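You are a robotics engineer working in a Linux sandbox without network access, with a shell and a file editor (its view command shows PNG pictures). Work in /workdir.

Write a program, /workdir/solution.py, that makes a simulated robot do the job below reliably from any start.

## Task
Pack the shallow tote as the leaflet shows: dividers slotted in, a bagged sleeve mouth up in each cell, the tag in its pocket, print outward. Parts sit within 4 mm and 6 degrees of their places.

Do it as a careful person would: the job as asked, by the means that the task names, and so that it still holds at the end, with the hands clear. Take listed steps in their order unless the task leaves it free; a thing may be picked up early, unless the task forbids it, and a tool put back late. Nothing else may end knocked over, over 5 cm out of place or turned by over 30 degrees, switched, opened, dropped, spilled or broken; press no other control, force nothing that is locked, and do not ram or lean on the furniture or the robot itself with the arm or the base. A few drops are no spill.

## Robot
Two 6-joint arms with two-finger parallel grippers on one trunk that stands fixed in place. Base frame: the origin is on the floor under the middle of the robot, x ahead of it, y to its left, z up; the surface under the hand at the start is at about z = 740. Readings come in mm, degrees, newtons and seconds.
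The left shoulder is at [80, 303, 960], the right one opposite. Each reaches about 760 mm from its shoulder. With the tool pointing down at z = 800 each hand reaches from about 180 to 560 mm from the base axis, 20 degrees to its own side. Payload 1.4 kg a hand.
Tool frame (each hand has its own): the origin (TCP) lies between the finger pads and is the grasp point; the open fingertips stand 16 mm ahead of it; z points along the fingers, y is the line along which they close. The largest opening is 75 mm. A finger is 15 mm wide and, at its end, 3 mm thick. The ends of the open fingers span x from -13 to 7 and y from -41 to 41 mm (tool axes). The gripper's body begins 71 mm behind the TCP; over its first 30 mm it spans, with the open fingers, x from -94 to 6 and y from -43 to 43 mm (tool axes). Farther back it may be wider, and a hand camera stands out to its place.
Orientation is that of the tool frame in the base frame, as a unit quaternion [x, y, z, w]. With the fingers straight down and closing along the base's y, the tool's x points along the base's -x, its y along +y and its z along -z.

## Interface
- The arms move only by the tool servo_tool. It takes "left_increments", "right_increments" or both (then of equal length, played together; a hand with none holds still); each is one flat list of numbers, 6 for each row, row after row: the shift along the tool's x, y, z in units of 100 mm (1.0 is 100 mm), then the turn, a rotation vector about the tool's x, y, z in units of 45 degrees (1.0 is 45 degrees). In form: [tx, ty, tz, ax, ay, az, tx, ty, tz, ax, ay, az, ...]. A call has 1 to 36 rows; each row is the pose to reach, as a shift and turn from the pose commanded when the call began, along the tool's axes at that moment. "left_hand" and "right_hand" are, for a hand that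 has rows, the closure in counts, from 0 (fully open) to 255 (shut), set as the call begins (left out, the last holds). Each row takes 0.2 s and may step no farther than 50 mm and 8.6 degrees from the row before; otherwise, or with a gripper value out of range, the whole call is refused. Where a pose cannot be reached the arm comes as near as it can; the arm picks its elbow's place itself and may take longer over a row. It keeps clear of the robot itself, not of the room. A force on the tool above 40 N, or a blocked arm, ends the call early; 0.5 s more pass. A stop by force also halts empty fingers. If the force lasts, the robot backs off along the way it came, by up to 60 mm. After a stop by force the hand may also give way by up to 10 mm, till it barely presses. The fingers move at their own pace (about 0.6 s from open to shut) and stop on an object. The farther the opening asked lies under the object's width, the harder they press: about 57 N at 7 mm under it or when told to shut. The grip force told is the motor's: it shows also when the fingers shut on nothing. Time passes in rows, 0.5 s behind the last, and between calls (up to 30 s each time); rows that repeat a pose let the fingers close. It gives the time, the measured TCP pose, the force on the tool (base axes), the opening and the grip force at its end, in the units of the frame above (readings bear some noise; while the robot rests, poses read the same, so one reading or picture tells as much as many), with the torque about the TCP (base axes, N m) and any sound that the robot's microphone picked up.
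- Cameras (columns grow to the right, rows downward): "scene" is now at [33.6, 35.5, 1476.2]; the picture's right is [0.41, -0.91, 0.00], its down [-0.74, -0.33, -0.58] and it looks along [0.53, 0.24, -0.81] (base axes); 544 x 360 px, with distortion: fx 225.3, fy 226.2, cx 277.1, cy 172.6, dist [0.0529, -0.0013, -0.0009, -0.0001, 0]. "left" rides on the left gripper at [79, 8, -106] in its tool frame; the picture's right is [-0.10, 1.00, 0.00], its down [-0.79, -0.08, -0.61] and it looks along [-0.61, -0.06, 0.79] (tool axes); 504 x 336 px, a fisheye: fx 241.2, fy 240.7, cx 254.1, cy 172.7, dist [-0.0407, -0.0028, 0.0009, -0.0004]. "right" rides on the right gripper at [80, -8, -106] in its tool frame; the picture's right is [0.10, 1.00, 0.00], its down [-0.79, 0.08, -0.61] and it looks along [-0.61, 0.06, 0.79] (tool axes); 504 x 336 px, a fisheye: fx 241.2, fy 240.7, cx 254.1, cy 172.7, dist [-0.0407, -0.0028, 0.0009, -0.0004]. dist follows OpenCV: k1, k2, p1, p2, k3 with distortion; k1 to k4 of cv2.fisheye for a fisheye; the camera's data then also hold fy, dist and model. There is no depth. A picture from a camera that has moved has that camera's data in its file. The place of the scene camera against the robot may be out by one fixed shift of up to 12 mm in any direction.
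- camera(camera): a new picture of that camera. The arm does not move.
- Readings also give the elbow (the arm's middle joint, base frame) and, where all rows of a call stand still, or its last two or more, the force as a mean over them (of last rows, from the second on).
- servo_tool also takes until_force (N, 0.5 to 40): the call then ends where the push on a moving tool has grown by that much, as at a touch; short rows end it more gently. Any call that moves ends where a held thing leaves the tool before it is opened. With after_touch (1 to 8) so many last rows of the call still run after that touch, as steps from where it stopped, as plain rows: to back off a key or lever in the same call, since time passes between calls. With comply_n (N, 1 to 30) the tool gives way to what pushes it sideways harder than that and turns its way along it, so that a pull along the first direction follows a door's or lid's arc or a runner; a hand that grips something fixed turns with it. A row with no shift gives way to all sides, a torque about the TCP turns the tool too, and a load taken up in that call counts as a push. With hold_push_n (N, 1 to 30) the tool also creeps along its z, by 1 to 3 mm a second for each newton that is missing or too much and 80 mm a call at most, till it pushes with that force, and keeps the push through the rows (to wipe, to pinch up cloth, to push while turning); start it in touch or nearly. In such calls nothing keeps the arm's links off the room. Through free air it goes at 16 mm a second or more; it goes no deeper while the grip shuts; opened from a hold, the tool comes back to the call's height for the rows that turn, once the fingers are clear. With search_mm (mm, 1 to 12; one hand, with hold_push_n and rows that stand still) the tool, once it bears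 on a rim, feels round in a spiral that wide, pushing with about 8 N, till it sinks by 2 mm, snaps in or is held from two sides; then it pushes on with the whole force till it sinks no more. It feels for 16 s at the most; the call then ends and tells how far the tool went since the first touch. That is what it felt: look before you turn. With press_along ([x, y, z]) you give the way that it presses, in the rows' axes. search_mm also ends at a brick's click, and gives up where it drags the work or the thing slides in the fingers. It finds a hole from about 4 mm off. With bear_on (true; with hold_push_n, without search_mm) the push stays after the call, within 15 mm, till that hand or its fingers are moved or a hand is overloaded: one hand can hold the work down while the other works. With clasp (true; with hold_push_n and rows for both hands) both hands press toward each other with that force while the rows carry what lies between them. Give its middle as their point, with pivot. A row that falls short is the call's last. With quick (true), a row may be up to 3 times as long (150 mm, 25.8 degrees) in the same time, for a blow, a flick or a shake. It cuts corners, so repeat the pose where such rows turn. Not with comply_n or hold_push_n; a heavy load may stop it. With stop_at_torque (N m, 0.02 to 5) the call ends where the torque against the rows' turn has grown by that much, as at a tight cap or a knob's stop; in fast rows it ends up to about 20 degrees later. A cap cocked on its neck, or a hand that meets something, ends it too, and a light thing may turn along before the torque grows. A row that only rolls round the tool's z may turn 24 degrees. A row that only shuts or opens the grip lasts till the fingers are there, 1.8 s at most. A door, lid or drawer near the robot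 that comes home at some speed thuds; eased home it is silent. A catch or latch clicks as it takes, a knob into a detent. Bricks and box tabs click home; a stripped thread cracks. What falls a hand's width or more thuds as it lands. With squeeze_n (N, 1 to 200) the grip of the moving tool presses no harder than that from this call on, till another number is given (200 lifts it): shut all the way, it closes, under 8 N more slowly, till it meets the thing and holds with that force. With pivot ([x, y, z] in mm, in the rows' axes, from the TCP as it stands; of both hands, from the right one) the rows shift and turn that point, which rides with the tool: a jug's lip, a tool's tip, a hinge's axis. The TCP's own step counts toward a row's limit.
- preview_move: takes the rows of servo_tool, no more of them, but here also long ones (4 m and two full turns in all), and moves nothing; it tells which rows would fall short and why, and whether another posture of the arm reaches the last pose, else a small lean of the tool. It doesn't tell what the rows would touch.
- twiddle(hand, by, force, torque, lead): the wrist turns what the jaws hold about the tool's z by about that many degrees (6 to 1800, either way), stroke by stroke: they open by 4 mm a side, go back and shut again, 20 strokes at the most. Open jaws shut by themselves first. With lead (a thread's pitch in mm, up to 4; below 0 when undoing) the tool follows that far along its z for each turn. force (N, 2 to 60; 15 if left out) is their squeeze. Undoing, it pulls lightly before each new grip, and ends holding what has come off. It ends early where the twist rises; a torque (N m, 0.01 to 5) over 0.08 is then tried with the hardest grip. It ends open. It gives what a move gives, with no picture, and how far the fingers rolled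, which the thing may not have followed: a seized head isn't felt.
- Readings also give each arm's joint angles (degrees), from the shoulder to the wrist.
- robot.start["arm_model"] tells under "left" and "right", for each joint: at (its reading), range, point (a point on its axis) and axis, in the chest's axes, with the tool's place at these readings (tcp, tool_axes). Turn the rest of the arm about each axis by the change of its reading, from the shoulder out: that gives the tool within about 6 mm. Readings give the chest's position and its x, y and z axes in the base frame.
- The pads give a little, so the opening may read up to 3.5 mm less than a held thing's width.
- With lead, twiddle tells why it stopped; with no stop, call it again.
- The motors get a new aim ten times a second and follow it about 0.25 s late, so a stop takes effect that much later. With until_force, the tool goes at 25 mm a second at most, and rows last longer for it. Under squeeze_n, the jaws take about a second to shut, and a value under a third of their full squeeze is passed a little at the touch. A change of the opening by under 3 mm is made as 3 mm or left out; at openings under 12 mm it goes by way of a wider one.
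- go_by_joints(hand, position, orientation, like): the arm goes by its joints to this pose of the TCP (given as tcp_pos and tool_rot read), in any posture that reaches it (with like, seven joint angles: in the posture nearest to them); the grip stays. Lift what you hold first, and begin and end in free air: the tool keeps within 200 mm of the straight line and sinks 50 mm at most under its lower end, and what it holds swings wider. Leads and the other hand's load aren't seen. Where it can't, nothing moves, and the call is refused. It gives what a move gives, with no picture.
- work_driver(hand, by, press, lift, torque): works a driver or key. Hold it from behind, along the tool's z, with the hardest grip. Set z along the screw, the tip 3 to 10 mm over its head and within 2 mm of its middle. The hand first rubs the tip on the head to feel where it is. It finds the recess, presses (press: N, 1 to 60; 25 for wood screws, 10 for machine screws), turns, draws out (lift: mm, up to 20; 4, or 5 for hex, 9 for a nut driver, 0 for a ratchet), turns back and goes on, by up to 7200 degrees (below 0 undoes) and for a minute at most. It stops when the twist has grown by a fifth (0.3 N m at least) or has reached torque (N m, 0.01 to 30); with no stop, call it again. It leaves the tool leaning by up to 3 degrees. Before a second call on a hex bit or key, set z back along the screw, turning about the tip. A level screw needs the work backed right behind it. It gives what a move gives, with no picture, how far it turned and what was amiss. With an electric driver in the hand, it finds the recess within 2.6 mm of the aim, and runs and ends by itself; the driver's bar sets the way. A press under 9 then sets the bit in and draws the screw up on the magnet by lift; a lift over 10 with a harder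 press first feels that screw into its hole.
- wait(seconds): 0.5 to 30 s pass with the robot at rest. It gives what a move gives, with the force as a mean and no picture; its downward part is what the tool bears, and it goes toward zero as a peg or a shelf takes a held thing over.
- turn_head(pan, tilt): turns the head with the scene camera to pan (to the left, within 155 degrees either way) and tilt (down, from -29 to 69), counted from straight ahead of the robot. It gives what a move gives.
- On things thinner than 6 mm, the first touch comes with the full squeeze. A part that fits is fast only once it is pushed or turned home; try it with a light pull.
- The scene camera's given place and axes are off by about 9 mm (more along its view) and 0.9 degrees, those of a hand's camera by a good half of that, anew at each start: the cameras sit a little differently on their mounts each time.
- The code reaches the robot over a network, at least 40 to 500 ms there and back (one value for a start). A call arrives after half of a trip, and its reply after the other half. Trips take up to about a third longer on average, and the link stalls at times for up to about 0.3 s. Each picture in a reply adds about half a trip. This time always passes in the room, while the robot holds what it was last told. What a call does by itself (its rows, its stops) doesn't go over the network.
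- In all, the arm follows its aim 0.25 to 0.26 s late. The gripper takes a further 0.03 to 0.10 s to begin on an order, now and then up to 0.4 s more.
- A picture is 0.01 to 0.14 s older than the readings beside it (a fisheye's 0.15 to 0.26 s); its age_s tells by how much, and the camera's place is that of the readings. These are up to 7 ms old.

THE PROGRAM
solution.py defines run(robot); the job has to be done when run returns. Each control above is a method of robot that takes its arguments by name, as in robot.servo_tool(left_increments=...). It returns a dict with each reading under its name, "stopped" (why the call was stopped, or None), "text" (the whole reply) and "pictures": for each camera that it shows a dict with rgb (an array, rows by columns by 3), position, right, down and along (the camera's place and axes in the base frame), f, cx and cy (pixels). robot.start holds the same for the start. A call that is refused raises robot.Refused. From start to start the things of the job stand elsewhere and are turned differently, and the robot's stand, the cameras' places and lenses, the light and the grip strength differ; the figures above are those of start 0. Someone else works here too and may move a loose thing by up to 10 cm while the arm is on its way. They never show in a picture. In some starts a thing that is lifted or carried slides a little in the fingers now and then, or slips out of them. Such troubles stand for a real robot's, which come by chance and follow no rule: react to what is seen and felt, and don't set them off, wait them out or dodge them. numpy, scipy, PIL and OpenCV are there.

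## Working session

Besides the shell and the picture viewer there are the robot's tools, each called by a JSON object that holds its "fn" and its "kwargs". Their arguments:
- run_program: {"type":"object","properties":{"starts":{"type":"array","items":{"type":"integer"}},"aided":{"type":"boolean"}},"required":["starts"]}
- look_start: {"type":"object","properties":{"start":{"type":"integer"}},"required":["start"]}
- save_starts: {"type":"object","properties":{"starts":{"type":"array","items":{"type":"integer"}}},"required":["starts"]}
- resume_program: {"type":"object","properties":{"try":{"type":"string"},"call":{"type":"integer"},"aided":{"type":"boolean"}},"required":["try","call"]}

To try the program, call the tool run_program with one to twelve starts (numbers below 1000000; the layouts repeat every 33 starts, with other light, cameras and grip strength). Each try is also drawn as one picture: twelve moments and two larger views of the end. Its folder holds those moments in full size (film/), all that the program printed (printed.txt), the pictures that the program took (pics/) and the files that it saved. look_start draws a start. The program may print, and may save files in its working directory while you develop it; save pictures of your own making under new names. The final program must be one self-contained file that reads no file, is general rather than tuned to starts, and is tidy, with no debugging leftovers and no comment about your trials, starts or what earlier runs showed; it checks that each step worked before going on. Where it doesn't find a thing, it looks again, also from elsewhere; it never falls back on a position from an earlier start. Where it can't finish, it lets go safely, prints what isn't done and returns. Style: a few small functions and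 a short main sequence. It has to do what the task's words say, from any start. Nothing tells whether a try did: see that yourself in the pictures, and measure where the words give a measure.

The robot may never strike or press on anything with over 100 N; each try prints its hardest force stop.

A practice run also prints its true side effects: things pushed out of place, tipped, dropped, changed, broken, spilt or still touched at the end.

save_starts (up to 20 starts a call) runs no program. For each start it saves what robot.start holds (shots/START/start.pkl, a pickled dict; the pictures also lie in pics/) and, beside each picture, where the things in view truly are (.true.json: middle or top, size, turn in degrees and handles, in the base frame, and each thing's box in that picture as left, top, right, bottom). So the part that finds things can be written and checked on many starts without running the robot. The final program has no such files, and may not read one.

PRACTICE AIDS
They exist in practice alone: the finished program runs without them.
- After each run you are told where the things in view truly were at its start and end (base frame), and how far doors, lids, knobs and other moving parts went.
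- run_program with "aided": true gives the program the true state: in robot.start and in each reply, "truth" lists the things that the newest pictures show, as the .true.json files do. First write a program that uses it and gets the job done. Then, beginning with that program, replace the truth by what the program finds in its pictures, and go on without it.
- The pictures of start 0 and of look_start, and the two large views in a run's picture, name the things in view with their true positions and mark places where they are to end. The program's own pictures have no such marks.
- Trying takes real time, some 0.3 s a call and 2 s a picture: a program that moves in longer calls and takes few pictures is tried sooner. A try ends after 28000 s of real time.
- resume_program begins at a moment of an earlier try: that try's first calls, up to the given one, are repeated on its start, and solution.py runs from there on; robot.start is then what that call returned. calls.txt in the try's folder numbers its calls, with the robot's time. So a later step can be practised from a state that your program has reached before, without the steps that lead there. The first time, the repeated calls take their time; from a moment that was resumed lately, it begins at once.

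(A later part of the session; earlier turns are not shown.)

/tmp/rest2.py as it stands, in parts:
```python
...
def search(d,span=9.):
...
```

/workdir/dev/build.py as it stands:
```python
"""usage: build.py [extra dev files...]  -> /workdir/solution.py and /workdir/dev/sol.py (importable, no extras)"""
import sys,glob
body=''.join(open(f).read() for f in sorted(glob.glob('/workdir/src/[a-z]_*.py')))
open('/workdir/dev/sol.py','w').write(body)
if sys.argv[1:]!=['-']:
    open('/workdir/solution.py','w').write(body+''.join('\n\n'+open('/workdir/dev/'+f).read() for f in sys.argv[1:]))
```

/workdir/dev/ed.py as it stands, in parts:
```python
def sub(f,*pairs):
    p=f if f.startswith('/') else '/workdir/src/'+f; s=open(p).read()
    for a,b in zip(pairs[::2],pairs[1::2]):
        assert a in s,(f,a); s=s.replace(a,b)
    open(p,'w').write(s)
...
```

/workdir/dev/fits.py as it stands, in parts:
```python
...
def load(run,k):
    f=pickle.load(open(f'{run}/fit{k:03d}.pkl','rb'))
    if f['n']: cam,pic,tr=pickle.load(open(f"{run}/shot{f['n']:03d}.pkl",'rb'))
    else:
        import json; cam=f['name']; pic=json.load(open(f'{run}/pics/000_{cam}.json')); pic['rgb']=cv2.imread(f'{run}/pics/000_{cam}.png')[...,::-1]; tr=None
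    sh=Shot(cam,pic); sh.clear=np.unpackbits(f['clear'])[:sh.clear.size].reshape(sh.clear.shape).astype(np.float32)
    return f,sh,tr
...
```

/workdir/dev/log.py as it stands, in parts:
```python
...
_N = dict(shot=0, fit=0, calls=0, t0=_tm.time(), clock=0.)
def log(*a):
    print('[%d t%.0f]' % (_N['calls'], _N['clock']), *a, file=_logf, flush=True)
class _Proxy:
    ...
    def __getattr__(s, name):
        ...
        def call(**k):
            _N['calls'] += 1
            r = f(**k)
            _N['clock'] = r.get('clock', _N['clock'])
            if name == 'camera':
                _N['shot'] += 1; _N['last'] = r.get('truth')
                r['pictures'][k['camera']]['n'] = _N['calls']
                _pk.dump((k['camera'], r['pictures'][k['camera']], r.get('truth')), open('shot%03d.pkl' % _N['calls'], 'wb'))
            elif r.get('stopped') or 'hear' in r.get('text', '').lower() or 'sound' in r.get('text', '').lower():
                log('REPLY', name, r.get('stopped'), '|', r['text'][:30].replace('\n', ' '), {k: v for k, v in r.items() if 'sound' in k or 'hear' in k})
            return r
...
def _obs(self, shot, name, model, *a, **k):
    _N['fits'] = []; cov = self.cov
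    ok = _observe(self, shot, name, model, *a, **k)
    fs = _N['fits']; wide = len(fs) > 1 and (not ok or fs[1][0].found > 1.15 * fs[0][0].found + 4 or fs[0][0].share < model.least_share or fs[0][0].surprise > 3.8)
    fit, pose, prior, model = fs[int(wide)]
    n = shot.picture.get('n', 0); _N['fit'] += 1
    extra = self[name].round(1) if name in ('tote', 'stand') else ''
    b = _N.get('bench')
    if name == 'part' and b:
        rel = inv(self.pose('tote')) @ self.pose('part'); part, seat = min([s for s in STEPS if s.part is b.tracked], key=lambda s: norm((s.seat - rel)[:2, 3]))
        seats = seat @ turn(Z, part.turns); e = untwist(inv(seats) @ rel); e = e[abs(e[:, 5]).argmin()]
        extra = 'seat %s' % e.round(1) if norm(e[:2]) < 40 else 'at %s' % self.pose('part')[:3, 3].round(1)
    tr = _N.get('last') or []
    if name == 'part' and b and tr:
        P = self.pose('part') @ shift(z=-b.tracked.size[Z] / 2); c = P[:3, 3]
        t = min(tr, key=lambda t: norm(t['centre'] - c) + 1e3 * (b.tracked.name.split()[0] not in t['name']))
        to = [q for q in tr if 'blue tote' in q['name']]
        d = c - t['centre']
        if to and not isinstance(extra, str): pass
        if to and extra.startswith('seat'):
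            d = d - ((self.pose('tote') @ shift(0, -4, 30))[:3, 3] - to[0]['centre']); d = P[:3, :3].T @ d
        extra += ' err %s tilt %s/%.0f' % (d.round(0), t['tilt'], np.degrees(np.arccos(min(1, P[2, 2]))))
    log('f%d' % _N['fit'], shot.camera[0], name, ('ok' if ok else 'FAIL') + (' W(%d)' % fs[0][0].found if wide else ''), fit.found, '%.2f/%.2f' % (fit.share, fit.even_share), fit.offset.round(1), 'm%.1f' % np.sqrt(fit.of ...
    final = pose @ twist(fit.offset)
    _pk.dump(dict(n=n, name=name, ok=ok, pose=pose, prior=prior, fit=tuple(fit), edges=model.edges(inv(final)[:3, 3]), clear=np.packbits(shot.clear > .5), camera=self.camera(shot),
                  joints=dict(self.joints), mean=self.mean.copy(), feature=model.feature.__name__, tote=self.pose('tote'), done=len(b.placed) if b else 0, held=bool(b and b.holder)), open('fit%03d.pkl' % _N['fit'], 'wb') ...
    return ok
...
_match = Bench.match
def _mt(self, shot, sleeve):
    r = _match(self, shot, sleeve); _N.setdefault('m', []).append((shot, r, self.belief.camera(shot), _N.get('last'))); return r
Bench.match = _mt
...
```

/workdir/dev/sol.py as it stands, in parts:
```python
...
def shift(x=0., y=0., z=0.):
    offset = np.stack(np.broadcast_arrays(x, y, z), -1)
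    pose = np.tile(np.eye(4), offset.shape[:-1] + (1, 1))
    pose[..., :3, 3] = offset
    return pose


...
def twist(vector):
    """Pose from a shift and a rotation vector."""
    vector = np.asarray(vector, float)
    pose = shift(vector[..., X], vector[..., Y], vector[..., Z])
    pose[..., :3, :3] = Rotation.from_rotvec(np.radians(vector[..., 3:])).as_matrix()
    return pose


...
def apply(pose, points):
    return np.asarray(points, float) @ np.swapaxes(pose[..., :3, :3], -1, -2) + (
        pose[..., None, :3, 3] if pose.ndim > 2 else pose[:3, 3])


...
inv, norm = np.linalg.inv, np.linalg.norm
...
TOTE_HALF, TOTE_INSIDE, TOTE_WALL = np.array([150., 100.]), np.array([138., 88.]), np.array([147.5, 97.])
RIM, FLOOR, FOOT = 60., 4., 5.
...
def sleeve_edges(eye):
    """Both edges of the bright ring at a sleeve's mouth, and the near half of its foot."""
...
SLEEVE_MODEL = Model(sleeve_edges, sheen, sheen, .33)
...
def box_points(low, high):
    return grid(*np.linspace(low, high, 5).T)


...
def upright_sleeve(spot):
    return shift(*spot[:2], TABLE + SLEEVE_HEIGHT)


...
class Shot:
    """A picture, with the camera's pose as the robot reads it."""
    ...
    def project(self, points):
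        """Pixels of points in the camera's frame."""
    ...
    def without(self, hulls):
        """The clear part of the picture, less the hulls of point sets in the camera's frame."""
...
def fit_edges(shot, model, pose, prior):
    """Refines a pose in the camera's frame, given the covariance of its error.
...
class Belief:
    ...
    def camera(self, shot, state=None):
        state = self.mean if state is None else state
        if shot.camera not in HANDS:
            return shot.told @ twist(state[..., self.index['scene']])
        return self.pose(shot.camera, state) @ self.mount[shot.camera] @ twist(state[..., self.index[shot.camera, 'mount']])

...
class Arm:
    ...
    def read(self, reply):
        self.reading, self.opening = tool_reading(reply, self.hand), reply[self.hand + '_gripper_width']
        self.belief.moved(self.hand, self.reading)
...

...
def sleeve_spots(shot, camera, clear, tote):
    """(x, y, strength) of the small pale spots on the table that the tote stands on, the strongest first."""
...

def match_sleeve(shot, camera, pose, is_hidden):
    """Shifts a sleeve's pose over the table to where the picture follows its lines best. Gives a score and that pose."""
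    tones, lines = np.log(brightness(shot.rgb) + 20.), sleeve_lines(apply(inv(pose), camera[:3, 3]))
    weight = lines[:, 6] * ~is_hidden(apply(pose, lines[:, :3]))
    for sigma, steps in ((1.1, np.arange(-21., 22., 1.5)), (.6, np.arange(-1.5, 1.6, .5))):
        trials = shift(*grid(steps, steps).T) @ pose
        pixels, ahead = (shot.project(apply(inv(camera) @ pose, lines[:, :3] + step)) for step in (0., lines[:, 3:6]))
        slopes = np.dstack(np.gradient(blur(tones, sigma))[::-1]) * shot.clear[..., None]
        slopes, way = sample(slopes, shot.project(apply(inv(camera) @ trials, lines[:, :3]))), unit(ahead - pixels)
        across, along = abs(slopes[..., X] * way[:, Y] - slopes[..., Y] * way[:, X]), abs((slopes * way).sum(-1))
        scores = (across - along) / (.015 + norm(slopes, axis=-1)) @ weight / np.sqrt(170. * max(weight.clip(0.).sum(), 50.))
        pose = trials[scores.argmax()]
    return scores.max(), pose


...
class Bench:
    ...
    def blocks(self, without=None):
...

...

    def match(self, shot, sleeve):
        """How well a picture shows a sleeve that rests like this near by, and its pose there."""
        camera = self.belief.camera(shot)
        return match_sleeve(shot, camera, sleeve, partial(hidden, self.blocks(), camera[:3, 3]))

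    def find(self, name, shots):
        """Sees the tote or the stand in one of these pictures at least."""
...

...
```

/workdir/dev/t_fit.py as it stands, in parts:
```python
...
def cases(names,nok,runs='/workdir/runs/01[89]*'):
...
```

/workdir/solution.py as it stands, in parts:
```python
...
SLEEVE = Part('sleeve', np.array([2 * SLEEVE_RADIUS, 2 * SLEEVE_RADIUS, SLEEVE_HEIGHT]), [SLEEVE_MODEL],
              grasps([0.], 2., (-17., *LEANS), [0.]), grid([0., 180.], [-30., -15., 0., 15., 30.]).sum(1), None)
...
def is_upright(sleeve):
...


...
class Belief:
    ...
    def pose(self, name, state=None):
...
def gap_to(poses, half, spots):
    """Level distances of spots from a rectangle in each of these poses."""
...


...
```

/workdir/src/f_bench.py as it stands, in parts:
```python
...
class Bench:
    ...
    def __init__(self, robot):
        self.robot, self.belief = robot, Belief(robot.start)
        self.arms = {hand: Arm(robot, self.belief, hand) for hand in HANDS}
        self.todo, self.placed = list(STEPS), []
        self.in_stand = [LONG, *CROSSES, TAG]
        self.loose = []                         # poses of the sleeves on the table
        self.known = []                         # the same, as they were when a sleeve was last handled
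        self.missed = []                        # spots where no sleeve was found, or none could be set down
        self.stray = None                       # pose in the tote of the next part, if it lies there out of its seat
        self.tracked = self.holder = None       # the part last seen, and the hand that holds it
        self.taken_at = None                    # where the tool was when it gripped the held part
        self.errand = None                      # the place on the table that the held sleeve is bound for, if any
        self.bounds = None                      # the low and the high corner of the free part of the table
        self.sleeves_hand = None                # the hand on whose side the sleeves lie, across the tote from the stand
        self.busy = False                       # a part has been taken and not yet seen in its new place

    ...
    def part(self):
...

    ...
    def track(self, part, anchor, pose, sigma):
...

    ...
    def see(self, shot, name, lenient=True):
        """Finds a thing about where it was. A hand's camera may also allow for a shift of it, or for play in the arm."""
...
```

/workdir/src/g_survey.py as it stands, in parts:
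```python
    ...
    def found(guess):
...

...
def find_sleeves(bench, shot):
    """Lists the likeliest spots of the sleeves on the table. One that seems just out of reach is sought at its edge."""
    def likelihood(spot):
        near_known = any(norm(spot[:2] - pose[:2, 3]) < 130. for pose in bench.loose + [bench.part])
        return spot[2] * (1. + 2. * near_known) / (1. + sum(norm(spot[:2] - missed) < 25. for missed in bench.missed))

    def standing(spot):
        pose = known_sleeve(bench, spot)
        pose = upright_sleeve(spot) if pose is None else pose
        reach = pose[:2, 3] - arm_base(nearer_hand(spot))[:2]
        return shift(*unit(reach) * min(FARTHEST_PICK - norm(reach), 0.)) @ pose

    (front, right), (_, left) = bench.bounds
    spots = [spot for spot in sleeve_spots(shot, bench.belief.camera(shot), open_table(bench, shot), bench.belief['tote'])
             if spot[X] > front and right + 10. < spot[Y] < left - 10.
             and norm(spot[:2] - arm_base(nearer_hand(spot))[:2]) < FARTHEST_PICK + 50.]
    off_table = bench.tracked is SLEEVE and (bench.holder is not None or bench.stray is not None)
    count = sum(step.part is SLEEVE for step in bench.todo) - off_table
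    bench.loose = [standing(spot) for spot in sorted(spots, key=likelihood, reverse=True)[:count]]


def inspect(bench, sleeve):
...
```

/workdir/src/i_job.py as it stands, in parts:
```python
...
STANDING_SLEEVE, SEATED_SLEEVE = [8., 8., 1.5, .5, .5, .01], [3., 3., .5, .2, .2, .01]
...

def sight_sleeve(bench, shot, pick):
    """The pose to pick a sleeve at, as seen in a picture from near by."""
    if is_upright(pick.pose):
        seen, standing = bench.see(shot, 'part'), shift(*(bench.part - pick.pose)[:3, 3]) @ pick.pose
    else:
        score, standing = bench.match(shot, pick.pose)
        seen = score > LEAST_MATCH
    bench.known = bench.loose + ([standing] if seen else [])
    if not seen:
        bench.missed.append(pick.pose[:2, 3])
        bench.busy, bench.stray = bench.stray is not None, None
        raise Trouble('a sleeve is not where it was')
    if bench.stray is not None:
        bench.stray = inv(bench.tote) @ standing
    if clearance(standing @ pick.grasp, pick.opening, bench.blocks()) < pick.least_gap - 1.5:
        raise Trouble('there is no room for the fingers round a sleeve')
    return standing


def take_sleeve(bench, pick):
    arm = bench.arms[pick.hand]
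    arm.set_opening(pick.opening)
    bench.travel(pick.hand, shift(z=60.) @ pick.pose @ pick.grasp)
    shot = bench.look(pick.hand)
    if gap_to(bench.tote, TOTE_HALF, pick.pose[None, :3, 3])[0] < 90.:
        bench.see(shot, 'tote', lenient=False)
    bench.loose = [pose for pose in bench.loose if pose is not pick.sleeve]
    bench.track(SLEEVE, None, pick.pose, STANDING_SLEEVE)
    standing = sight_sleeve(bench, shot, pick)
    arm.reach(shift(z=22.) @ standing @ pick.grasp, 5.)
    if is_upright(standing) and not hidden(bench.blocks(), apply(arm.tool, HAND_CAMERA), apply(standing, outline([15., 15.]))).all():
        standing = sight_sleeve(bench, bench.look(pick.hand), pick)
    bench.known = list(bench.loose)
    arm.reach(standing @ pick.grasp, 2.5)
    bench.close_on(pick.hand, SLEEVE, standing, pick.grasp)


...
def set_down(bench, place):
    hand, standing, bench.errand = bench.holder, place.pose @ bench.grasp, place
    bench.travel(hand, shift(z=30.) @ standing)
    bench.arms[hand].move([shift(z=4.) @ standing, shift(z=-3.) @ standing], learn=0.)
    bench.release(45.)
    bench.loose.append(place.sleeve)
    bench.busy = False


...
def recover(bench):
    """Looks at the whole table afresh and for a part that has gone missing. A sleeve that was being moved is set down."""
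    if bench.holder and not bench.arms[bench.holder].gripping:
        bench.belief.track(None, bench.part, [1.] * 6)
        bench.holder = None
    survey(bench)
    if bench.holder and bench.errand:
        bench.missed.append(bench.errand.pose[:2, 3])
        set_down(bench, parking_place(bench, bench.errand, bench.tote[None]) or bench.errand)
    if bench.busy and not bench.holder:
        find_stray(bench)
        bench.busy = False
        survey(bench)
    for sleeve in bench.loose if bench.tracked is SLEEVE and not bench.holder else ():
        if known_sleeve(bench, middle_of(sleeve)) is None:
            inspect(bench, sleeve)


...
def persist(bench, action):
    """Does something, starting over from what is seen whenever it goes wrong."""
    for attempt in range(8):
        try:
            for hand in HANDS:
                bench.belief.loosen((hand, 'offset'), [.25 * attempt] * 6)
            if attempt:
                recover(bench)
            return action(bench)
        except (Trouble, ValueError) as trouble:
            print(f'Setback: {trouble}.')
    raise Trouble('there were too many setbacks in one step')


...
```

View /tmp/a.png

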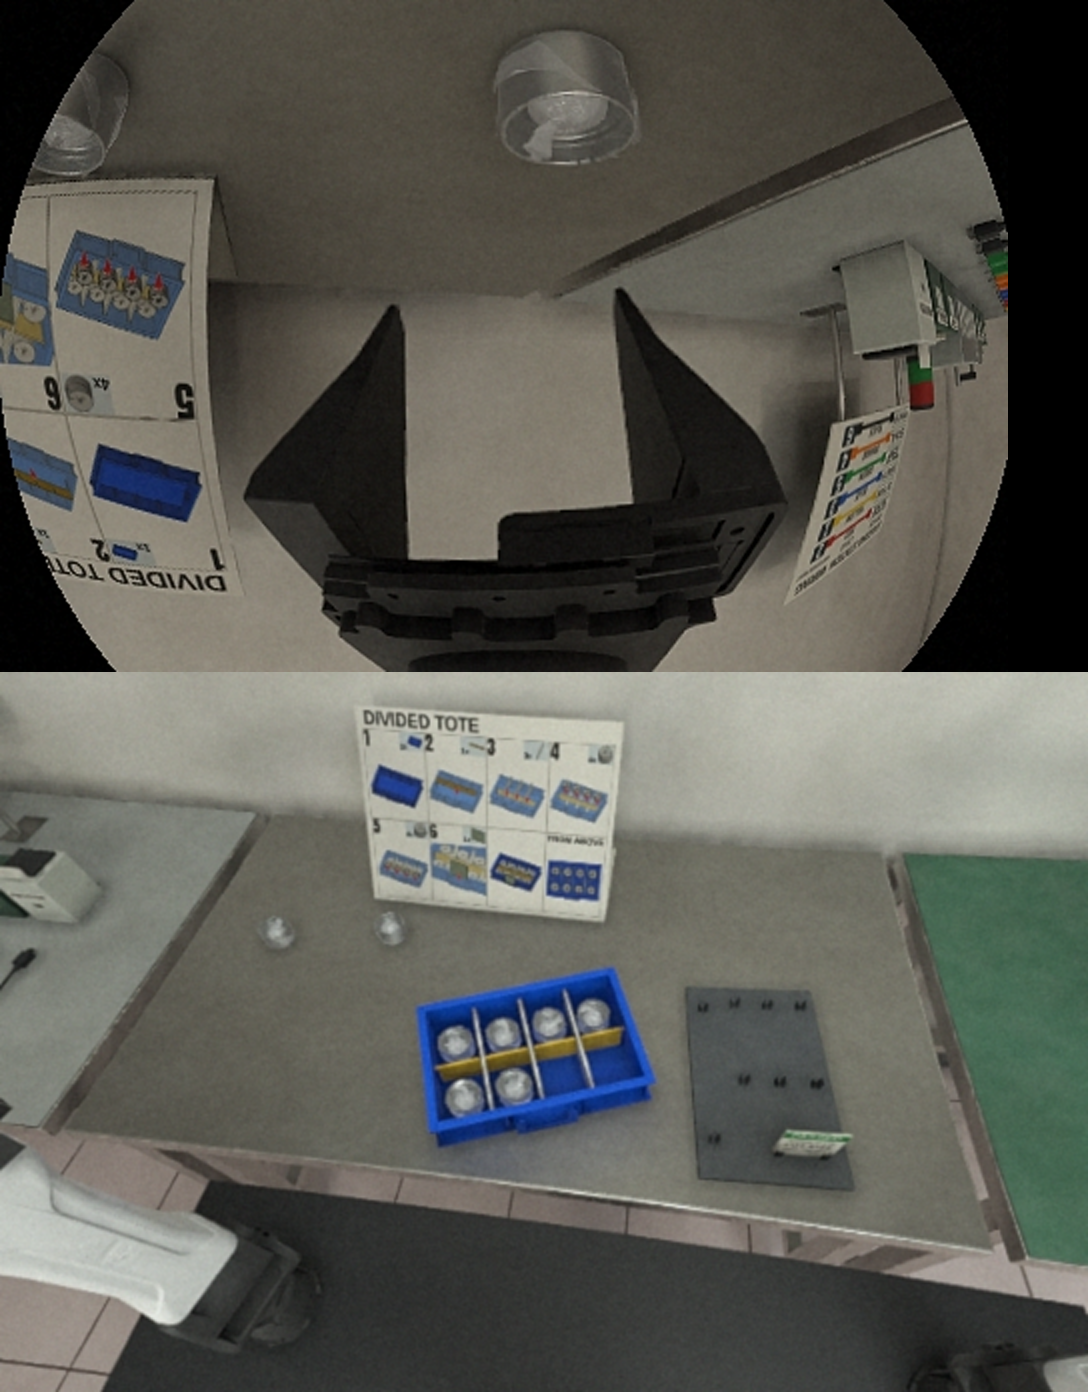

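```bash
cd /workdir; cat src/c_vision.py
```

```text
# ---------------------------------------------------------------- pictures

def sample(image, pixels):
    flat = np.asarray(pixels, np.float32).reshape(len(pixels), -1, 2)
    values = cv2.remap(image, flat[..., 0], flat[..., 1], cv2.INTER_LINEAR)
    return values.reshape(pixels.shape[:-1] + image.shape[2:])


def blur(image, sigma):
    return cv2.GaussianBlur(np.asarray(image, np.float32), (0, 0), sigma)


class Shot:
    """A picture, with the camera's pose as the robot reads it."""

    def __init__(self, camera, picture):
        self.camera, self.picture = camera, picture
        self.rgb = picture['rgb'].astype(np.float32)
        self.told = shift(*picture['position'])
        self.told[:3, :3] = Rotation.from_matrix(np.array([picture[k] for k in ('right', 'down', 'along')]).T).as_matrix()
        rows, columns = np.indices(self.rgb.shape[:2])
        self.clear = np.zeros(rows.shape, np.float32)
        self.clear[2:-2, 2:-2] = 1.
        if picture['model'] == 'fisheye':
            self.clear *= np.hypot(columns - picture['cx'], rows - picture['cy']) < columns.max() / 2 - 5

    def project(self, points):
        """Pixels of points in the camera's frame."""
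        lens, k = self.picture, self.picture['dist']
        radius = np.maximum(norm(points[..., :2], axis=-1), 1e-9)
        if lens['model'] == 'fisheye':
            angle = np.arctan2(radius, points[..., Z])
            scale = angle * np.polyval([k[3], k[2], k[1], k[0], 1.], np.minimum(angle, 1.3) ** 2) / radius
            x, y = points[..., X] * scale, points[..., Y] * scale
        else:
            depth = np.maximum(points[..., Z], radius / 3)
            a, b = points[..., X] / depth, points[..., Y] / depth
            square = a * a + b * b
            scale = np.polyval([k[4], k[1], k[0], 1.], square)
            x = a * scale + 2 * k[2] * a * b + k[3] * (square + 2 * a * a)
            y = b * scale + 2 * k[3] * a * b + k[2] * (square + 2 * b * b)
        return np.stack([lens['cx'] + lens['f'] * x, lens['cy'] + lens['fy'] * y], -1)

    def without(self, hulls):
        """The clear part of the picture, less the hulls of point sets in the camera's frame."""
        covered = np.zeros(self.clear.shape, np.uint8)
        for points in hulls:
            points = points[points[:, Z] > 5.]
            if len(points) > 2:
                cv2.fillConvexPoly(covered, cv2.convexHull(self.project(points).round().astype(np.int32)), 1)
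        return self.clear * (1 - cv2.dilate(covered, np.ones((5, 5), np.uint8)))


# ---------------------------------------------------------------- fitting a model's edges to a picture

Fit = namedtuple('Fit', 'offset spread surprise found share even_share')
EDGE_CONTRAST = 7.


def edge_pixels(shot, pose, edges):
    """Pixels of edge points, and the normals there that point to the high side."""
    pixels, ahead, high = (shot.project(apply(pose, edges[:, :3] + step)) for step in (0., edges[:, 3:6], edges[:, 6:]))
    normals = unit(ahead - pixels)[:, ::-1] * [-1, 1]
    return pixels, normals * np.sign(((high - pixels) * normals).sum(1, keepdims=True))


def edge_peaks(image, clear, pixels, normals, reach):
    """Strength and exact place of the rising edges that cross each normal, in steps of half a pixel."""
    steps = np.arange(-2 * reach - 3, 2 * reach + 4) / 2
    places = pixels[:, None] + normals[:, None] * steps[:, None]
    along = normals[:, None, ::-1] * [-1, 1]
    before, middle, after = (sample(image, places + k * along) for k in (-1, 0, 1))
    level = (before + middle + after) / 3
    rise = level[:, 4:] - level[:, :-4]
    low, peak, high = rise[:, :-2], rise[:, 1:-1], rise[:, 2:]
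    good = (peak >= low) & (peak > high) & (peak > 1.5 * abs(after - before)[:, 3:-3]) & (peak > EDGE_CONTRAST)
    good &= sample(clear, places)[:, 3:-3] > .99
    return peak * good, steps[3:-3] + .25 * (low - high) / np.minimum(low - 2 * peak + high, -1e-6)


def best_trial(strength, jacobian, spread, gate):
    """Breeds random offsets, and tells how far the one that lays the most model points on edges moves them."""
    count = strength.shape[1]
    hits = cv2.dilate(np.minimum(strength / (4 * EDGE_CONTRAST), 1.), np.ones((1, 1 + 2 * int(.75 * gate)), np.uint8))
    random, root = np.random.default_rng(0), np.linalg.cholesky(spread)
    axes = np.linalg.svd(jacobian @ root, full_matrices=False)[2] @ root.T
    trials = random.normal(size=(1500, 6)) * np.linspace(0., 1.5, 1500)[:, None] @ axes
    for _ in range(4):
        columns = np.clip(np.round(2 * trials @ jacobian.T).astype(int) + count // 2, 0, count - 1)
        merit = hits[np.arange(len(hits)), columns].sum(1) - .3 * (trials @ inv(spread) * trials).sum(1)
        best = trials[np.argsort(-merit)[:30]]
        steps = random.normal(size=(25, 30, 6)) * (random.random((25, 30, 6)) < .25) @ axes
        trials = np.vstack([best, *(best + steps)])
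    return jacobian @ best[0]


def fit_edges(shot, model, pose, prior):
    """Refines a pose in the camera's frame, given the covariance of its error.

    The gate for a match narrows from pass to pass, while the search stays wide wherever nothing has matched yet.
    The even share is the lesser of the shares found of the edges along the model's x and of those across it.
    """
    fine, rough = blur(model.feature(shot.rgb), .6), blur(model.rough_feature(shot.rgb), 1.)
    offset, search, gate = np.zeros(6), prior, None
    for _ in range(10):
        edges = model.edges(inv(pose @ twist(offset))[:3, 3])
        pixels, normals = edge_pixels(shot, pose @ twist(offset), edges)
        seen = sample(shot.clear, pixels) > .99 if len(edges) else np.zeros(0, bool)
        if seen.sum() < 10:
            return Fit(offset, prior, 0., 0, 0., 0.)
        points, pixels, normals = edges[seen, :3], pixels[seen], normals[seen]

        def across(offsets):
            return ((shot.project(apply(pose @ twist(offsets), points)) - pixels) * normals).sum(-1)

        jacobian = slope(across, offset)[1]
        doubt = np.sqrt((jacobian @ search * jacobian).sum(1))
        final = gate == 1.5
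        gate = np.clip(.6 * gate if gate else np.percentile(doubt, 90), 1.5, 16.)
        reach = 2 if final else int(np.clip(max(3 * gate, 3.5 * np.percentile(doubt, 97)), 5, 48))
        strength, place = edge_peaks(rough if gate > 2.7 else fine, shot.clear, pixels, normals, reach)
        guess = np.zeros(len(points)) if final else best_trial(strength, jacobian, search, gate)
        merit = np.sqrt(strength) * np.maximum(1 - ((place - guess[:, None]) / gate) ** 2, 0.)
        found, target = merit.max(1) > 0, place[np.arange(len(points)), merit.argmax(1)]
        miss = guess - target
        for _ in range(4):
            weight = found / (1 + (2 * miss / gate) ** 2) ** 2 / gate ** 2
            moved, jacobian = slope(across, offset)
            information = jacobian.T * weight @ jacobian * min(2., 200. / len(points))
            spread = inv(information + inv(prior))
            offset = offset - spread @ (jacobian.T * weight @ (moved - target) * min(2., 200. / len(points)) + inv(prior) @ offset)
            miss = across(offset) - target
        if final:
            break
        search = inv(jacobian.T * weight @ jacobian * 8. / len(points) + inv(prior))
    found &= abs(miss) < .8
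    lengthwise = abs(edges[seen, 3]) > .7
    shares = [found[group].mean() for group in (lengthwise, ~lengthwise) if group.sum() >= 15]
    return Fit(offset, spread, np.sqrt(offset @ inv(prior) @ offset), found.sum(), found.mean(), min(shares + [found.mean()]))


# ---------------------------------------------------------------- what is believed of the arms and the things

LEAST_DOUBT = np.diag(np.repeat([.1, .02], 3) ** 2)
ARM_ERRORS = dict(offset=[1., 1.5, 1.5, 2., 2., 2.], sag=[.01, 1.5, 2., 3., 3., .01],
                  play=[.15, .15, .15, .2, .2, .2], mount=[3.5, 3.5, 7.5, .35, .35, .35])


class Belief:
    """A Kalman filter over the errors of the arms and cameras and the places of the things."""

    def __init__(self, start):
        sigmas = {(hand, error): sigma for hand in HANDS for error, sigma in ARM_ERRORS.items()}
        sigmas.update(scene=[6., 6., 9., .8, .8, .8], tote=[1.] * 3, stand=[1.] * 3, part=[1.] * 6)
        ends = np.cumsum([len(sigma) for sigma in sigmas.values()])
        self.index = {key: slice(end - len(sigma), end) for (key, sigma), end in zip(sigmas.items(), ends)}
        self.mean, self.cov = np.zeros(ends[-1]), np.diag(np.concatenate(list(sigmas.values())) ** 2)
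        self.mount = {hand: inv(tool_reading(start, hand)) @ Shot(hand, start['pictures'][hand]).told for hand in HANDS}
        self.joints = {hand: inverse(hand, tool_reading(start, hand))[0] for hand in HANDS}
        self.anchor, self.part = None, np.eye(4)

    def __getitem__(self, key):
        return self.mean[self.index[key]].copy()

    def loosen(self, key, sigma, keep=1.):
        """Adds doubt to some values, and keeps only a share of what was known of them."""
        where = self.index[key]
        self.mean[where] *= keep
        self.cov[where] *= keep
        self.cov[:, where] *= keep
        self.cov[where, where] += np.diag(np.square(sigma))

    def reset(self, key, value, sigma):
        self.loosen(key, sigma, keep=0.)
        self.mean[self.index[key]] = value

    def track(self, anchor, pose, sigma):
        """Follows the part that lies at this pose in the frame of a hand or a thing."""
        self.anchor, self.part = anchor, pose
        self.reset('part', 0., sigma)

    def moved(self, hand, reading):
        joints = inverse(hand, reading)[0]
        keep = np.exp(-np.sqrt(norm(joints - self.joints[hand]) / 15.))
        self.loosen((hand, 'play'), np.sqrt(1 - keep ** 2) * np.array(ARM_ERRORS['play']), keep)
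        self.joints[hand] = joints

    def joint_errors(self, hand, joints, state):
        offset, sag, play = (state[..., self.index[hand, error]] for error in ('offset', 'sag', 'play'))
        return offset + play + sag * gravity_torques(hand, joints)

    def pose(self, name, state=None):
        state = self.mean if state is None else state
        if name in HANDS:
            return forward(name, self.joints[name] + self.joint_errors(name, self.joints[name], state))
        if name == 'part':
            anchor = self.pose(self.anchor, state) if self.anchor else np.eye(4)
            return anchor @ self.part @ twist(state[..., self.index[name]])
        return on_table(state[..., self.index[name]])

    def camera(self, shot, state=None):
        state = self.mean if state is None else state
        if shot.camera not in HANDS:
            return shot.told @ twist(state[..., self.index['scene']])
        return self.pose(shot.camera, state) @ self.mount[shot.camera] @ twist(state[..., self.index[shot.camera, 'mount']])

    def relative(self, shot, name):
        """A thing's pose in the camera's frame, and how it depends on the state."""
        def seen(state):
            return inv(self.camera(shot, state)) @ self.pose(name, state)
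        pose = seen(self.mean)
        return pose, slope(lambda states: untwist(inv(pose) @ seen(states)), self.mean)[1]

    def fit(self, shot, name, model):
        pose, jacobian = self.relative(shot, name)
        return fit_edges(shot, model, pose, jacobian @ self.cov @ jacobian.T + LEAST_DOUBT)

    def observe(self, shot, name, model, evenness=.6, doubts=()):
        """Fits a model to the picture and takes a sound result in. Tells if it did.

        The further doubts are allowed for only where they lead to a clearly better fit.
        """
        def worth(fit, most_surprise):
            return fit.found * (fit.share >= model.least_share and fit.even_share >= evenness * model.least_share
                                and fit.found >= 15 and fit.surprise < most_surprise)

        fit = self.fit(shot, name, model)
        found = worth(fit, 3.8)
        if doubts and (fit.share < .85 or not found):
            wider = copy.deepcopy(self)
            for key, sigma in doubts:
                wider.loosen(key, sigma)
            second = wider.fit(shot, name, model)
            if worth(second, 6. if second.share > .8 else 3.8) > 1.15 * found + 4.:
                self.cov, fit, found = wider.cov, second, second.found
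        if not found:
            return False
        jacobian = self.relative(shot, name)[1]
        prior = jacobian @ self.cov @ jacobian.T + LEAST_DOUBT
        gain = self.cov @ jacobian.T @ inv(prior)
        self.mean = self.mean + gain @ fit.offset
        self.cov = self.cov - gain @ (prior - fit.spread) @ gain.T
        return True


def tool_reading(reply, hand):
    pose = shift(*reply[hand + '_tcp_pos'])
    pose[:3, :3] = Rotation.from_quat(reply[hand + '_tool_rot']).as_matrix()
    return pose
```

```bash
cd /workdir; cat > /tmp/g.py <<'E'
import sys,pickle; sys.path.insert(0,'dev')
from sol import *
np.set_printoptions(precision=1, suppress=True, linewidth=200)
d='runs/036_start129/'
for fn,n in ((3,4),(211,213),(243,259)):
    f=pickle.load(open(d+'fit%03d.pkl'%fn,'rb')); cam,pic,tr=pickle.load(open(d+'shot%03d.pkl'%n,'rb'))
    shot=Shot(cam,pic); shot.clear=np.unpackbits(f['clear'])[:shot.clear.size].reshape(shot.clear.shape).astype(np.float32)
    T=f['tote']; clear=shot.without([apply(inv(f['camera']),apply(T,box_points([*-TOTE_HALF,0.],[*TOTE_HALF,RIM])))])
    sp=sleeve_spots(shot,f['camera'],clear,np.r_[T[:2,3],0]); print(n); print(sp[:12].T); print([t['centre'][:2] for t in tr if 'sleeve' in t['name']])
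    edge=partial(table_edge,shot,f['camera'])
    if fn==3:
        low=np.array([300,-370]); high=np.array([600,290])
        front=edge(X,-1.,low[X],(-350.,450.),low[X]); depth=front+30,front+400
        print(front, edge(Y,-1.,low[Y]-60,depth,-999),edge(Y,1.,high[Y]+60,depth,999))
f=pickle.load(open(d+'fit241.pkl','rb')); cam,pic,tr=pickle.load(open(d+'shot256.pkl','rb')); shot=Shot(cam,pic)
im=cv2.resize(pic['rgb'],None,fx=3,fy=3,interpolation=cv2.INTER_CUBIC)
for P,c in ((f['pose'],(255,0,0)),(inv(f['camera'])@upright_sleeve([601,596]),(0,255,0))):
    for p in shot.project(apply(P,sleeve_edges(inv(P)[:3,3])[:,:3])): cv2.circle(im,tuple((p*3+1).round().astype(int)),1,c,-1)
print(np.sqrt(np.diag(f['prior'])), f['fit'])
cv2.imwrite('/tmp/a.png',im[:450,400:1300,::-1])
E
python /tmp/g.py
```

```text
4
[[ 556.   292.   654.   402.   384.   356.   484.   616.   738.   354.   224.   244. ]
 [ 376.   390.   384.   374.   506.   608.   476.   570.    44.  -272.  -154.  -322. ]
 [   6.5    6.3    6.2    6.     5.8    5.5    5.     4.8    3.8    3.5    3.1    3. ]]
[[601.0, 596.0], [370.0, 532.0], [341.0, 638.0], [385.0, 393.0], [468.0, 499.0], [273.0, 409.0], [633.0, 405.0], [536.0, 397.0]]
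256.0 -492.0 712.0
213
[[ 266.   626.   428.   594.   700.   190.   208.   716.   318.   188.   794.   214. ]
 [ 412.   400.   466.   590.    56.  -138.  -304.   434.  -258.  -204.   476.   516. ]
 [   6.1    6.     5.2    4.5    3.8    3.3    2.8    2.8    2.7    2.     1.8    1.8]]
[[601.0, 596.0], [488.0, 41.0], [464.0, 105.0], [434.0, 467.0], [439.0, 170.0], [273.0, 409.0], [633.0, 405.0], [416.0, 236.0]]
259
[[ 628.   596.   700.   316.   206.   718.   188.   732.   188.   798.   220.   196. ]
 [ 400.   592.    56.  -256.  -302.   434.  -136.  -450.  -204.   478.    72.   310. ]
 [   6.1    4.8    3.9    3.3    2.9    2.7    2.3    2.     1.9    1.7    1.6    1.6]]
[[601.0, 596.0], [488.0, 41.0], [464.0, 105.0], [332.0, 204.0], [439.0, 170.0], [357.0, 138.0], [633.0, 405.0], [416.0, 236.0]]
[13.  13.1  3.1  1.2  1.2  0.3] (array([ -7. , -20.9,  -0.7,  -0.1,   0.1,  -0.1]), array([[ 9. , -0.8, -7.1,  0.3,  0.3,  0. ],
       [-0.8,  0.2,  0.7,  0. , -0.1, -0. ],
       [-7.1,  0.7,  7.7, -0.2, -0.6, -0. ],
       [ 0.3,  0. , -0.2,  1.3,  0. , -0. ],
       [ 0.3, -0.1, -0.6,  0. ,  1.4, -0. ],
       [ 0. , -0. , -0. , -0. , -0. ,  0.1]]), np.float64(1.690068639588459), np.int64(7), np.float64(0.040229885057471264), np.float64(0.0))
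```

View /tmp/a.png

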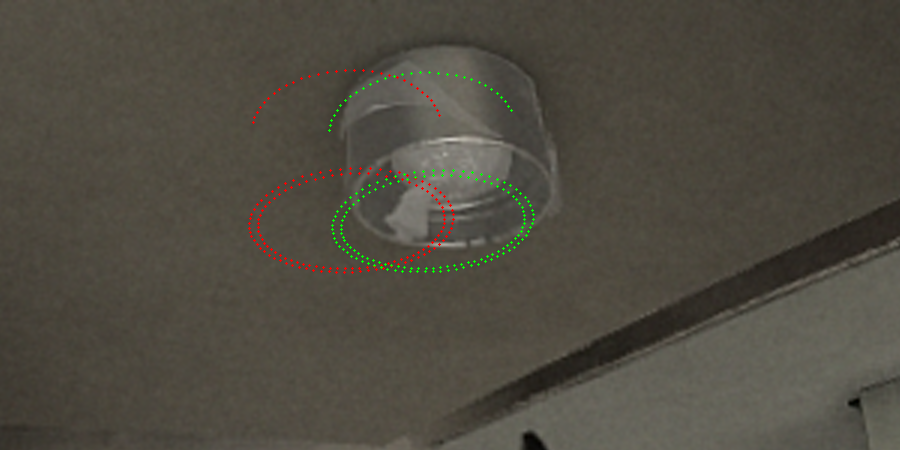

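```bash
cd /workdir; cat > /tmp/g.py <<'E'
import glob,re,numpy as np,pickle
offs=[];fails=[];cases=[]
for lg in sorted(glob.glob('runs/0[23]*/log.txt')):
    L=open(lg).read().split('\n')
    for i,l in enumerate(L):
        if '== take_sleeve' in l:
            for m in L[i+1:i+12]:
                if '==' in m or '!!' in m: break
                q=re.search(r'f(\d+) [lr] part (ok|FAIL)( W\(\d+\))? (\d+) ([\d.]+)/\S+ \[([^\]]*)\] m\S+ (at|seat)',m)
                if q:
                    o=np.array(q.group(6).split(),float)
                    if q.group(7)=='at': cases.append((lg[:-7],int(q.group(1)),q.group(2)))
                    if q.group(2)=='ok': offs.append(np.hypot(*o[:2]))
                    else: fails.append((lg[5:-8],m[m.find('err'):][:30], q.group(5)))
                    break
print(len(offs),np.percentile(offs,[50,75,90,95,99,100]).round(1)); print(len(fails)); [print(f) for f in fails]
pickle.dump(cases,open('/tmp/cases.pkl','wb'))
E
python /tmp/g.py; du -sh runs
```

```text
622 [ 6.5  9.9 12.9 17.8 27.4 31.8]
16
('022_start58', 'err [5 -61 0] tilt 0/0', '0.09')
('022_start65', 'err [-60 1 0] tilt 0/0', '0.60')
('026_start102', 'err [-24 -61 0] tilt 0/0', '0.07')
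('030_start102', 'err [-48 72 0] tilt 0/0', '0.17')
('030_start111', 'err [77 -39 0] tilt 0/0', '0.06')
('030_start113', 'err [8 -65 0] tilt 0/0', '0.09')
('030_start116', 'err [29 -65 0] tilt 0/0', '0.14')
('032_start126', 'err [-44 -9 0] tilt 0/0', '0.64')
('036_start129', 'err [7 -18 0] tilt 0/0', '0.04')
('036_start129', 'err [85 29 0] tilt 0/0', '0.13')
('036_start129', 'err [85 29 0] tilt 0/0', '0.20')
('036_start129', 'err [207 17 -4] tilt 0/0', '0.09')
('036_start129', 'err [207 17 -4] tilt 0/0', '0.10')
('036_start129', 'err [207 17 -4] tilt 0/0', '0.12')
('036_start129', 'err [208 17 -4] tilt 0/0', '0.09')
('036_start129', 'err [87 31 0] tilt 0/0', '0.20')
12G	runs
```

```bash
cd /workdir; python - <<'E'
import sys; sys.path.insert(0,'dev')
from ed import *
sub('e_find.py',"def match_sleeve(shot, camera, pose, is_hidden):","def match_sleeve(shot, camera, pose, is_hidden, reach):",
"np.arange(-21., 22., 1.5)","np.arange(-reach, reach + 1., 1.5)")
sub('f_bench.py',"def match(self, shot, sleeve):","def match(self, shot, sleeve, reach=21.):","partial(hidden, self.blocks(), camera[:3, 3]))","partial(hidden, self.blocks(), camera[:3, 3]), reach)")
E
python dev/build.py -; cat > /tmp/g.py <<'E'
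import sys,pickle,time; sys.path.insert(0,'dev')
from sol import *
np.set_printoptions(precision=1, suppress=True, linewidth=200)
cases=pickle.load(open('/tmp/cases.pkl','rb')); rng=np.random.default_rng(1)
sel=[c for c in cases if c[2]=='FAIL']+[cases[i] for i in rng.choice(len(cases),120,replace=False)]
good=[];t0=time.time()
for d,fn,ok in sel:
    try: f=pickle.load(open(d+'fit%03d.pkl'%fn,'rb')); cam,pic,tr=pickle.load(open(d+'shot%03d.pkl'%f['n'],'rb'))
    except FileNotFoundError: continue
    shot=Shot(cam,pic); shot.clear=np.unpackbits(f['clear'])[:shot.clear.size].reshape(shot.clear.shape).astype(np.float32)
    P=f['camera']@f['pose']
    if ok=='ok':
        true=f['camera']@f['pose']@twist(f['fit'][0]); a=rng.uniform(0,6.3); r=rng.uniform(25,42)
        P=shift(r*np.cos(a),r*np.sin(a))@true
    s,Q=match_sleeve(shot,f['camera'],P,lambda p:np.zeros(len(p),bool),42.)
    fit=fit_edges(shot,SLEEVE_MODEL,inv(f['camera'])@Q,np.diag(np.array([8,8,3,1.2,1.2,.3])**2))
    if ok=='ok': good.append((s,fit.share,norm((Q-true)[:2,3])))
    else: print(d,fn,'score %.2f'%s,(Q-P)[:2,3],'share %.2f'%fit.share,fit.offset[:3])
good=np.array(good); print(len(good),(time.time()-t0)/len(sel)); np.set_printoptions(precision=2); print(np.percentile(good,[0,2,5,25,50,95,98,100],axis=0))
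E
python /tmp/g.py
```

```text
runs/022_start58/ 260 score 0.25 [ 4.  42.5] share 0.71 [10.8  6.9  0.6]
runs/022_start65/ 179 score 0.26 [32. -6.] share 0.59 [16.5 -1.7  0.3]
runs/026_start102/ 290 score 0.16 [-38. -43.] share 0.11 [  3.8 -12.8   2.6]
runs/030_start102/ 253 score 0.10 [-5.5 34.5] share 0.11 [-0.9  0.9 -0.7]
runs/030_start111/ 201 score 0.11 [19.5 35.5] share 0.07 [-1.  -1.5 -0.4]
runs/030_start113/ 255 score 0.08 [-18.  21.] share 0.05 [  8.1 -15.7   1.4]
runs/030_start116/ 137 score 0.38 [-17.5  43.5] share 0.75 [-2.   0.8  2. ]
runs/032_start126/ 145 score 0.18 [40.5  6. ] share 0.60 [16.  -0.5  3.7]
runs/036_start129/ 241 score 0.43 [-19.5  16.5] share 0.67 [ 4.1  0.1 -2.8]
runs/036_start129/ 245 score 0.15 [ 21.5 -40.5] share 0.24 [ 5.6  5.  -1.3]
runs/036_start129/ 249 score 0.15 [ 23.  -34.5] share 0.25 [ 1.5  0.3 -1. ]
runs/036_start129/ 253 score 0.25 [41.5 38. ] share 0.16 [-1.4 -1.   1.3]
runs/036_start129/ 257 score 0.19 [43.5 41. ] share 0.15 [ 2.8 -3.8  0.3]
runs/036_start129/ 261 score 0.20 [43.5 39. ] share 0.18 [ 3.3 -1.4  0.1]
runs/036_start129/ 265 score 0.18 [41.5 39.5] share 0.18 [ 2.7 -2.7  0.4]
runs/036_start129/ 269 score 0.11 [ 9. 19.] share 0.14 [ 3.4 -0.5 -1.9]
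runs/030_start116/ 137 score 0.38 [-17.5  43.5] share 0.75 [-2.   0.8  2. ]
runs/030_start102/ 253 score 0.10 [-5.5 34.5] share 0.11 [-0.9  0.9 -0.7]
runs/022_start65/ 179 score 0.26 [32. -6.] share 0.59 [16.5 -1.7  0.3]
runs/032_start126/ 145 score 0.18 [40.5  6. ] share 0.60 [16.  -0.5  3.7]
runs/036_start129/ 269 score 0.11 [ 9. 19.] share 0.14 [ 3.4 -0.5 -1.9]
115 0.14318664109005647
[[ 0.34  0.36  0.05]
 [ 0.37  0.5   0.06]
 [ 0.38  0.58  0.09]
 [ 0.44  0.66  0.25]
 [ 0.47  0.71  0.36]
 [ 0.54  0.8   2.17]
 [ 0.56  0.82  2.88]
 [ 0.57  0.86 78.51]]
```

```bash
cd /workdir; python - <<'E'
import sys; sys.path.insert(0,'dev')
from ed import *
sub('f_bench.py',"""        self.missed = []   ""","""        self.haunts = []                        # spots where sleeves were first found, set down or lost
        self.missed = []   """)
sub('g_survey.py',"""        near_known = any(norm(spot[:2] - pose[:2, 3]) < 130. for pose in bench.loose + [bench.part])
        return spot[2] * (1. + 2. * near_known) / (1. + sum(norm(spot[:2] - missed) < 25. for missed in bench.missed))
""","""        familiar = any(norm(spot[:2] - haunt) < 130. for haunt in bench.haunts)
        listed = any(norm(spot[:2] - pose[:2, 3]) < 30. for pose in bench.loose)
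        return spot[2] * (1. + 2. * familiar + listed) / (1. + sum(norm(spot[:2] - missed) < 30. for missed in bench.missed))
""",
"""reverse=True)[:count]]
""","""reverse=True)[:count]]
    bench.haunts = bench.haunts or [pose[:2, 3] for pose in bench.loose]
""")
sub('i_job.py','''def sight_sleeve(bench, shot, pick):
    """The pose to pick a sleeve at, as seen in a picture from near by."""
    if is_upright(pick.pose):
        seen, standing = bench.see(shot, 'part'), shift(*(bench.part - pick.pose)[:3, 3]) @ pick.pose
''','''def seek_round(bench, shot):
    """Looks for an upright sleeve on the free table round the place where it should be. Tells if it is found."""
    guess = bench.match(shot, bench.part, 42.)[1]
    if gap_to(bench.tote, TOTE_HALF, guess[None, :3, 3])[0] < 10. or any(norm((guess - other)[:2, 3]) < 40. for other in bench.loose):
        return False
    bench.track(SLEEVE, None, guess, STANDING_SLEEVE)
    return bench.see(shot, 'part')


def sight_sleeve(bench, shot, pick, widely=False):
    """The pose to pick a sleeve at, as seen in a picture from near by."""
    if is_upright(pick.pose):
        seen = bench.see(shot, 'part') or widely and seek_round(bench, shot)
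        standing = shift(*(bench.part - pick.pose)[:3, 3]) @ pick.pose
''',
"""    standing = sight_sleeve(bench, shot, pick)
""","""    standing = sight_sleeve(bench, shot, pick, widely=True)
""",
"""    bench.loose.append(place.sleeve)
""","""    bench.loose.append(place.sleeve)
    bench.haunts.append(place.sleeve[:2, 3])
""",
"""        bench.belief.track(None, bench.part, [1.] * 6)
        bench.holder = None
""","""        bench.belief.track(None, bench.part, [1.] * 6)
        bench.haunts.append(bench.part[:2, 3])
        bench.holder = None
""",
"for attempt in range(8):","for attempt in range(12):",
"[.25 * attempt] * 6","[.25 * min(attempt, 6)] * 6")
sub('/workdir/dev/log.py',"""def _mt(self, shot, sleeve):
    r = _match(self, shot, sleeve);""","""def _mt(self, shot, sleeve, *a):
    r = _match(self, shot, sleeve, *a)
    if a: log('wide', r[0], r[1][:2, 3]); print('t%.0f' % _N['clock'], 'wide search'); return r
    pass;""")
E
python dev/build.py log.py; python -c "import ast;ast.parse(open('solution.py').read())"; grep -n "" runs/036_start129/calls.txt | sed -n 252,256p
```

```text
252:252 415.7 s servo_tool
253:253 415.8 s camera
254:254 417.0 s servo_tool
255:255 422.6 s servo_tool
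256:256 422.7 s camera
```

```bash
cd /workdir; cat > dev/fault2.py <<'E'
_F=dict()
_ss=sight_sleeve
def sight_sleeve(bench, shot, pick, widely=False):
    n=len(bench.placed)
    if widely and n in (10,11) and _F.get(n,0)<n-9:
        _F[n]=_F.get(n,0)+1; print('blind at',pick.pose[:2,3])
        bench.see=lambda *a,**k: False
        try: return _ss(bench,shot,pick,False)
        finally: del bench.see
    if widely and n==8 and n not in _F and bench.stray is None:
        _F[n]=1; bench.track(SLEEVE,None,shift(25.,-22.)@pick.pose,STANDING_SLEEVE); print('shifted')
    return _ss(bench,shot,pick,widely)
E
python dev/build.py log.py fault2.py
```

```text
(no output)
```

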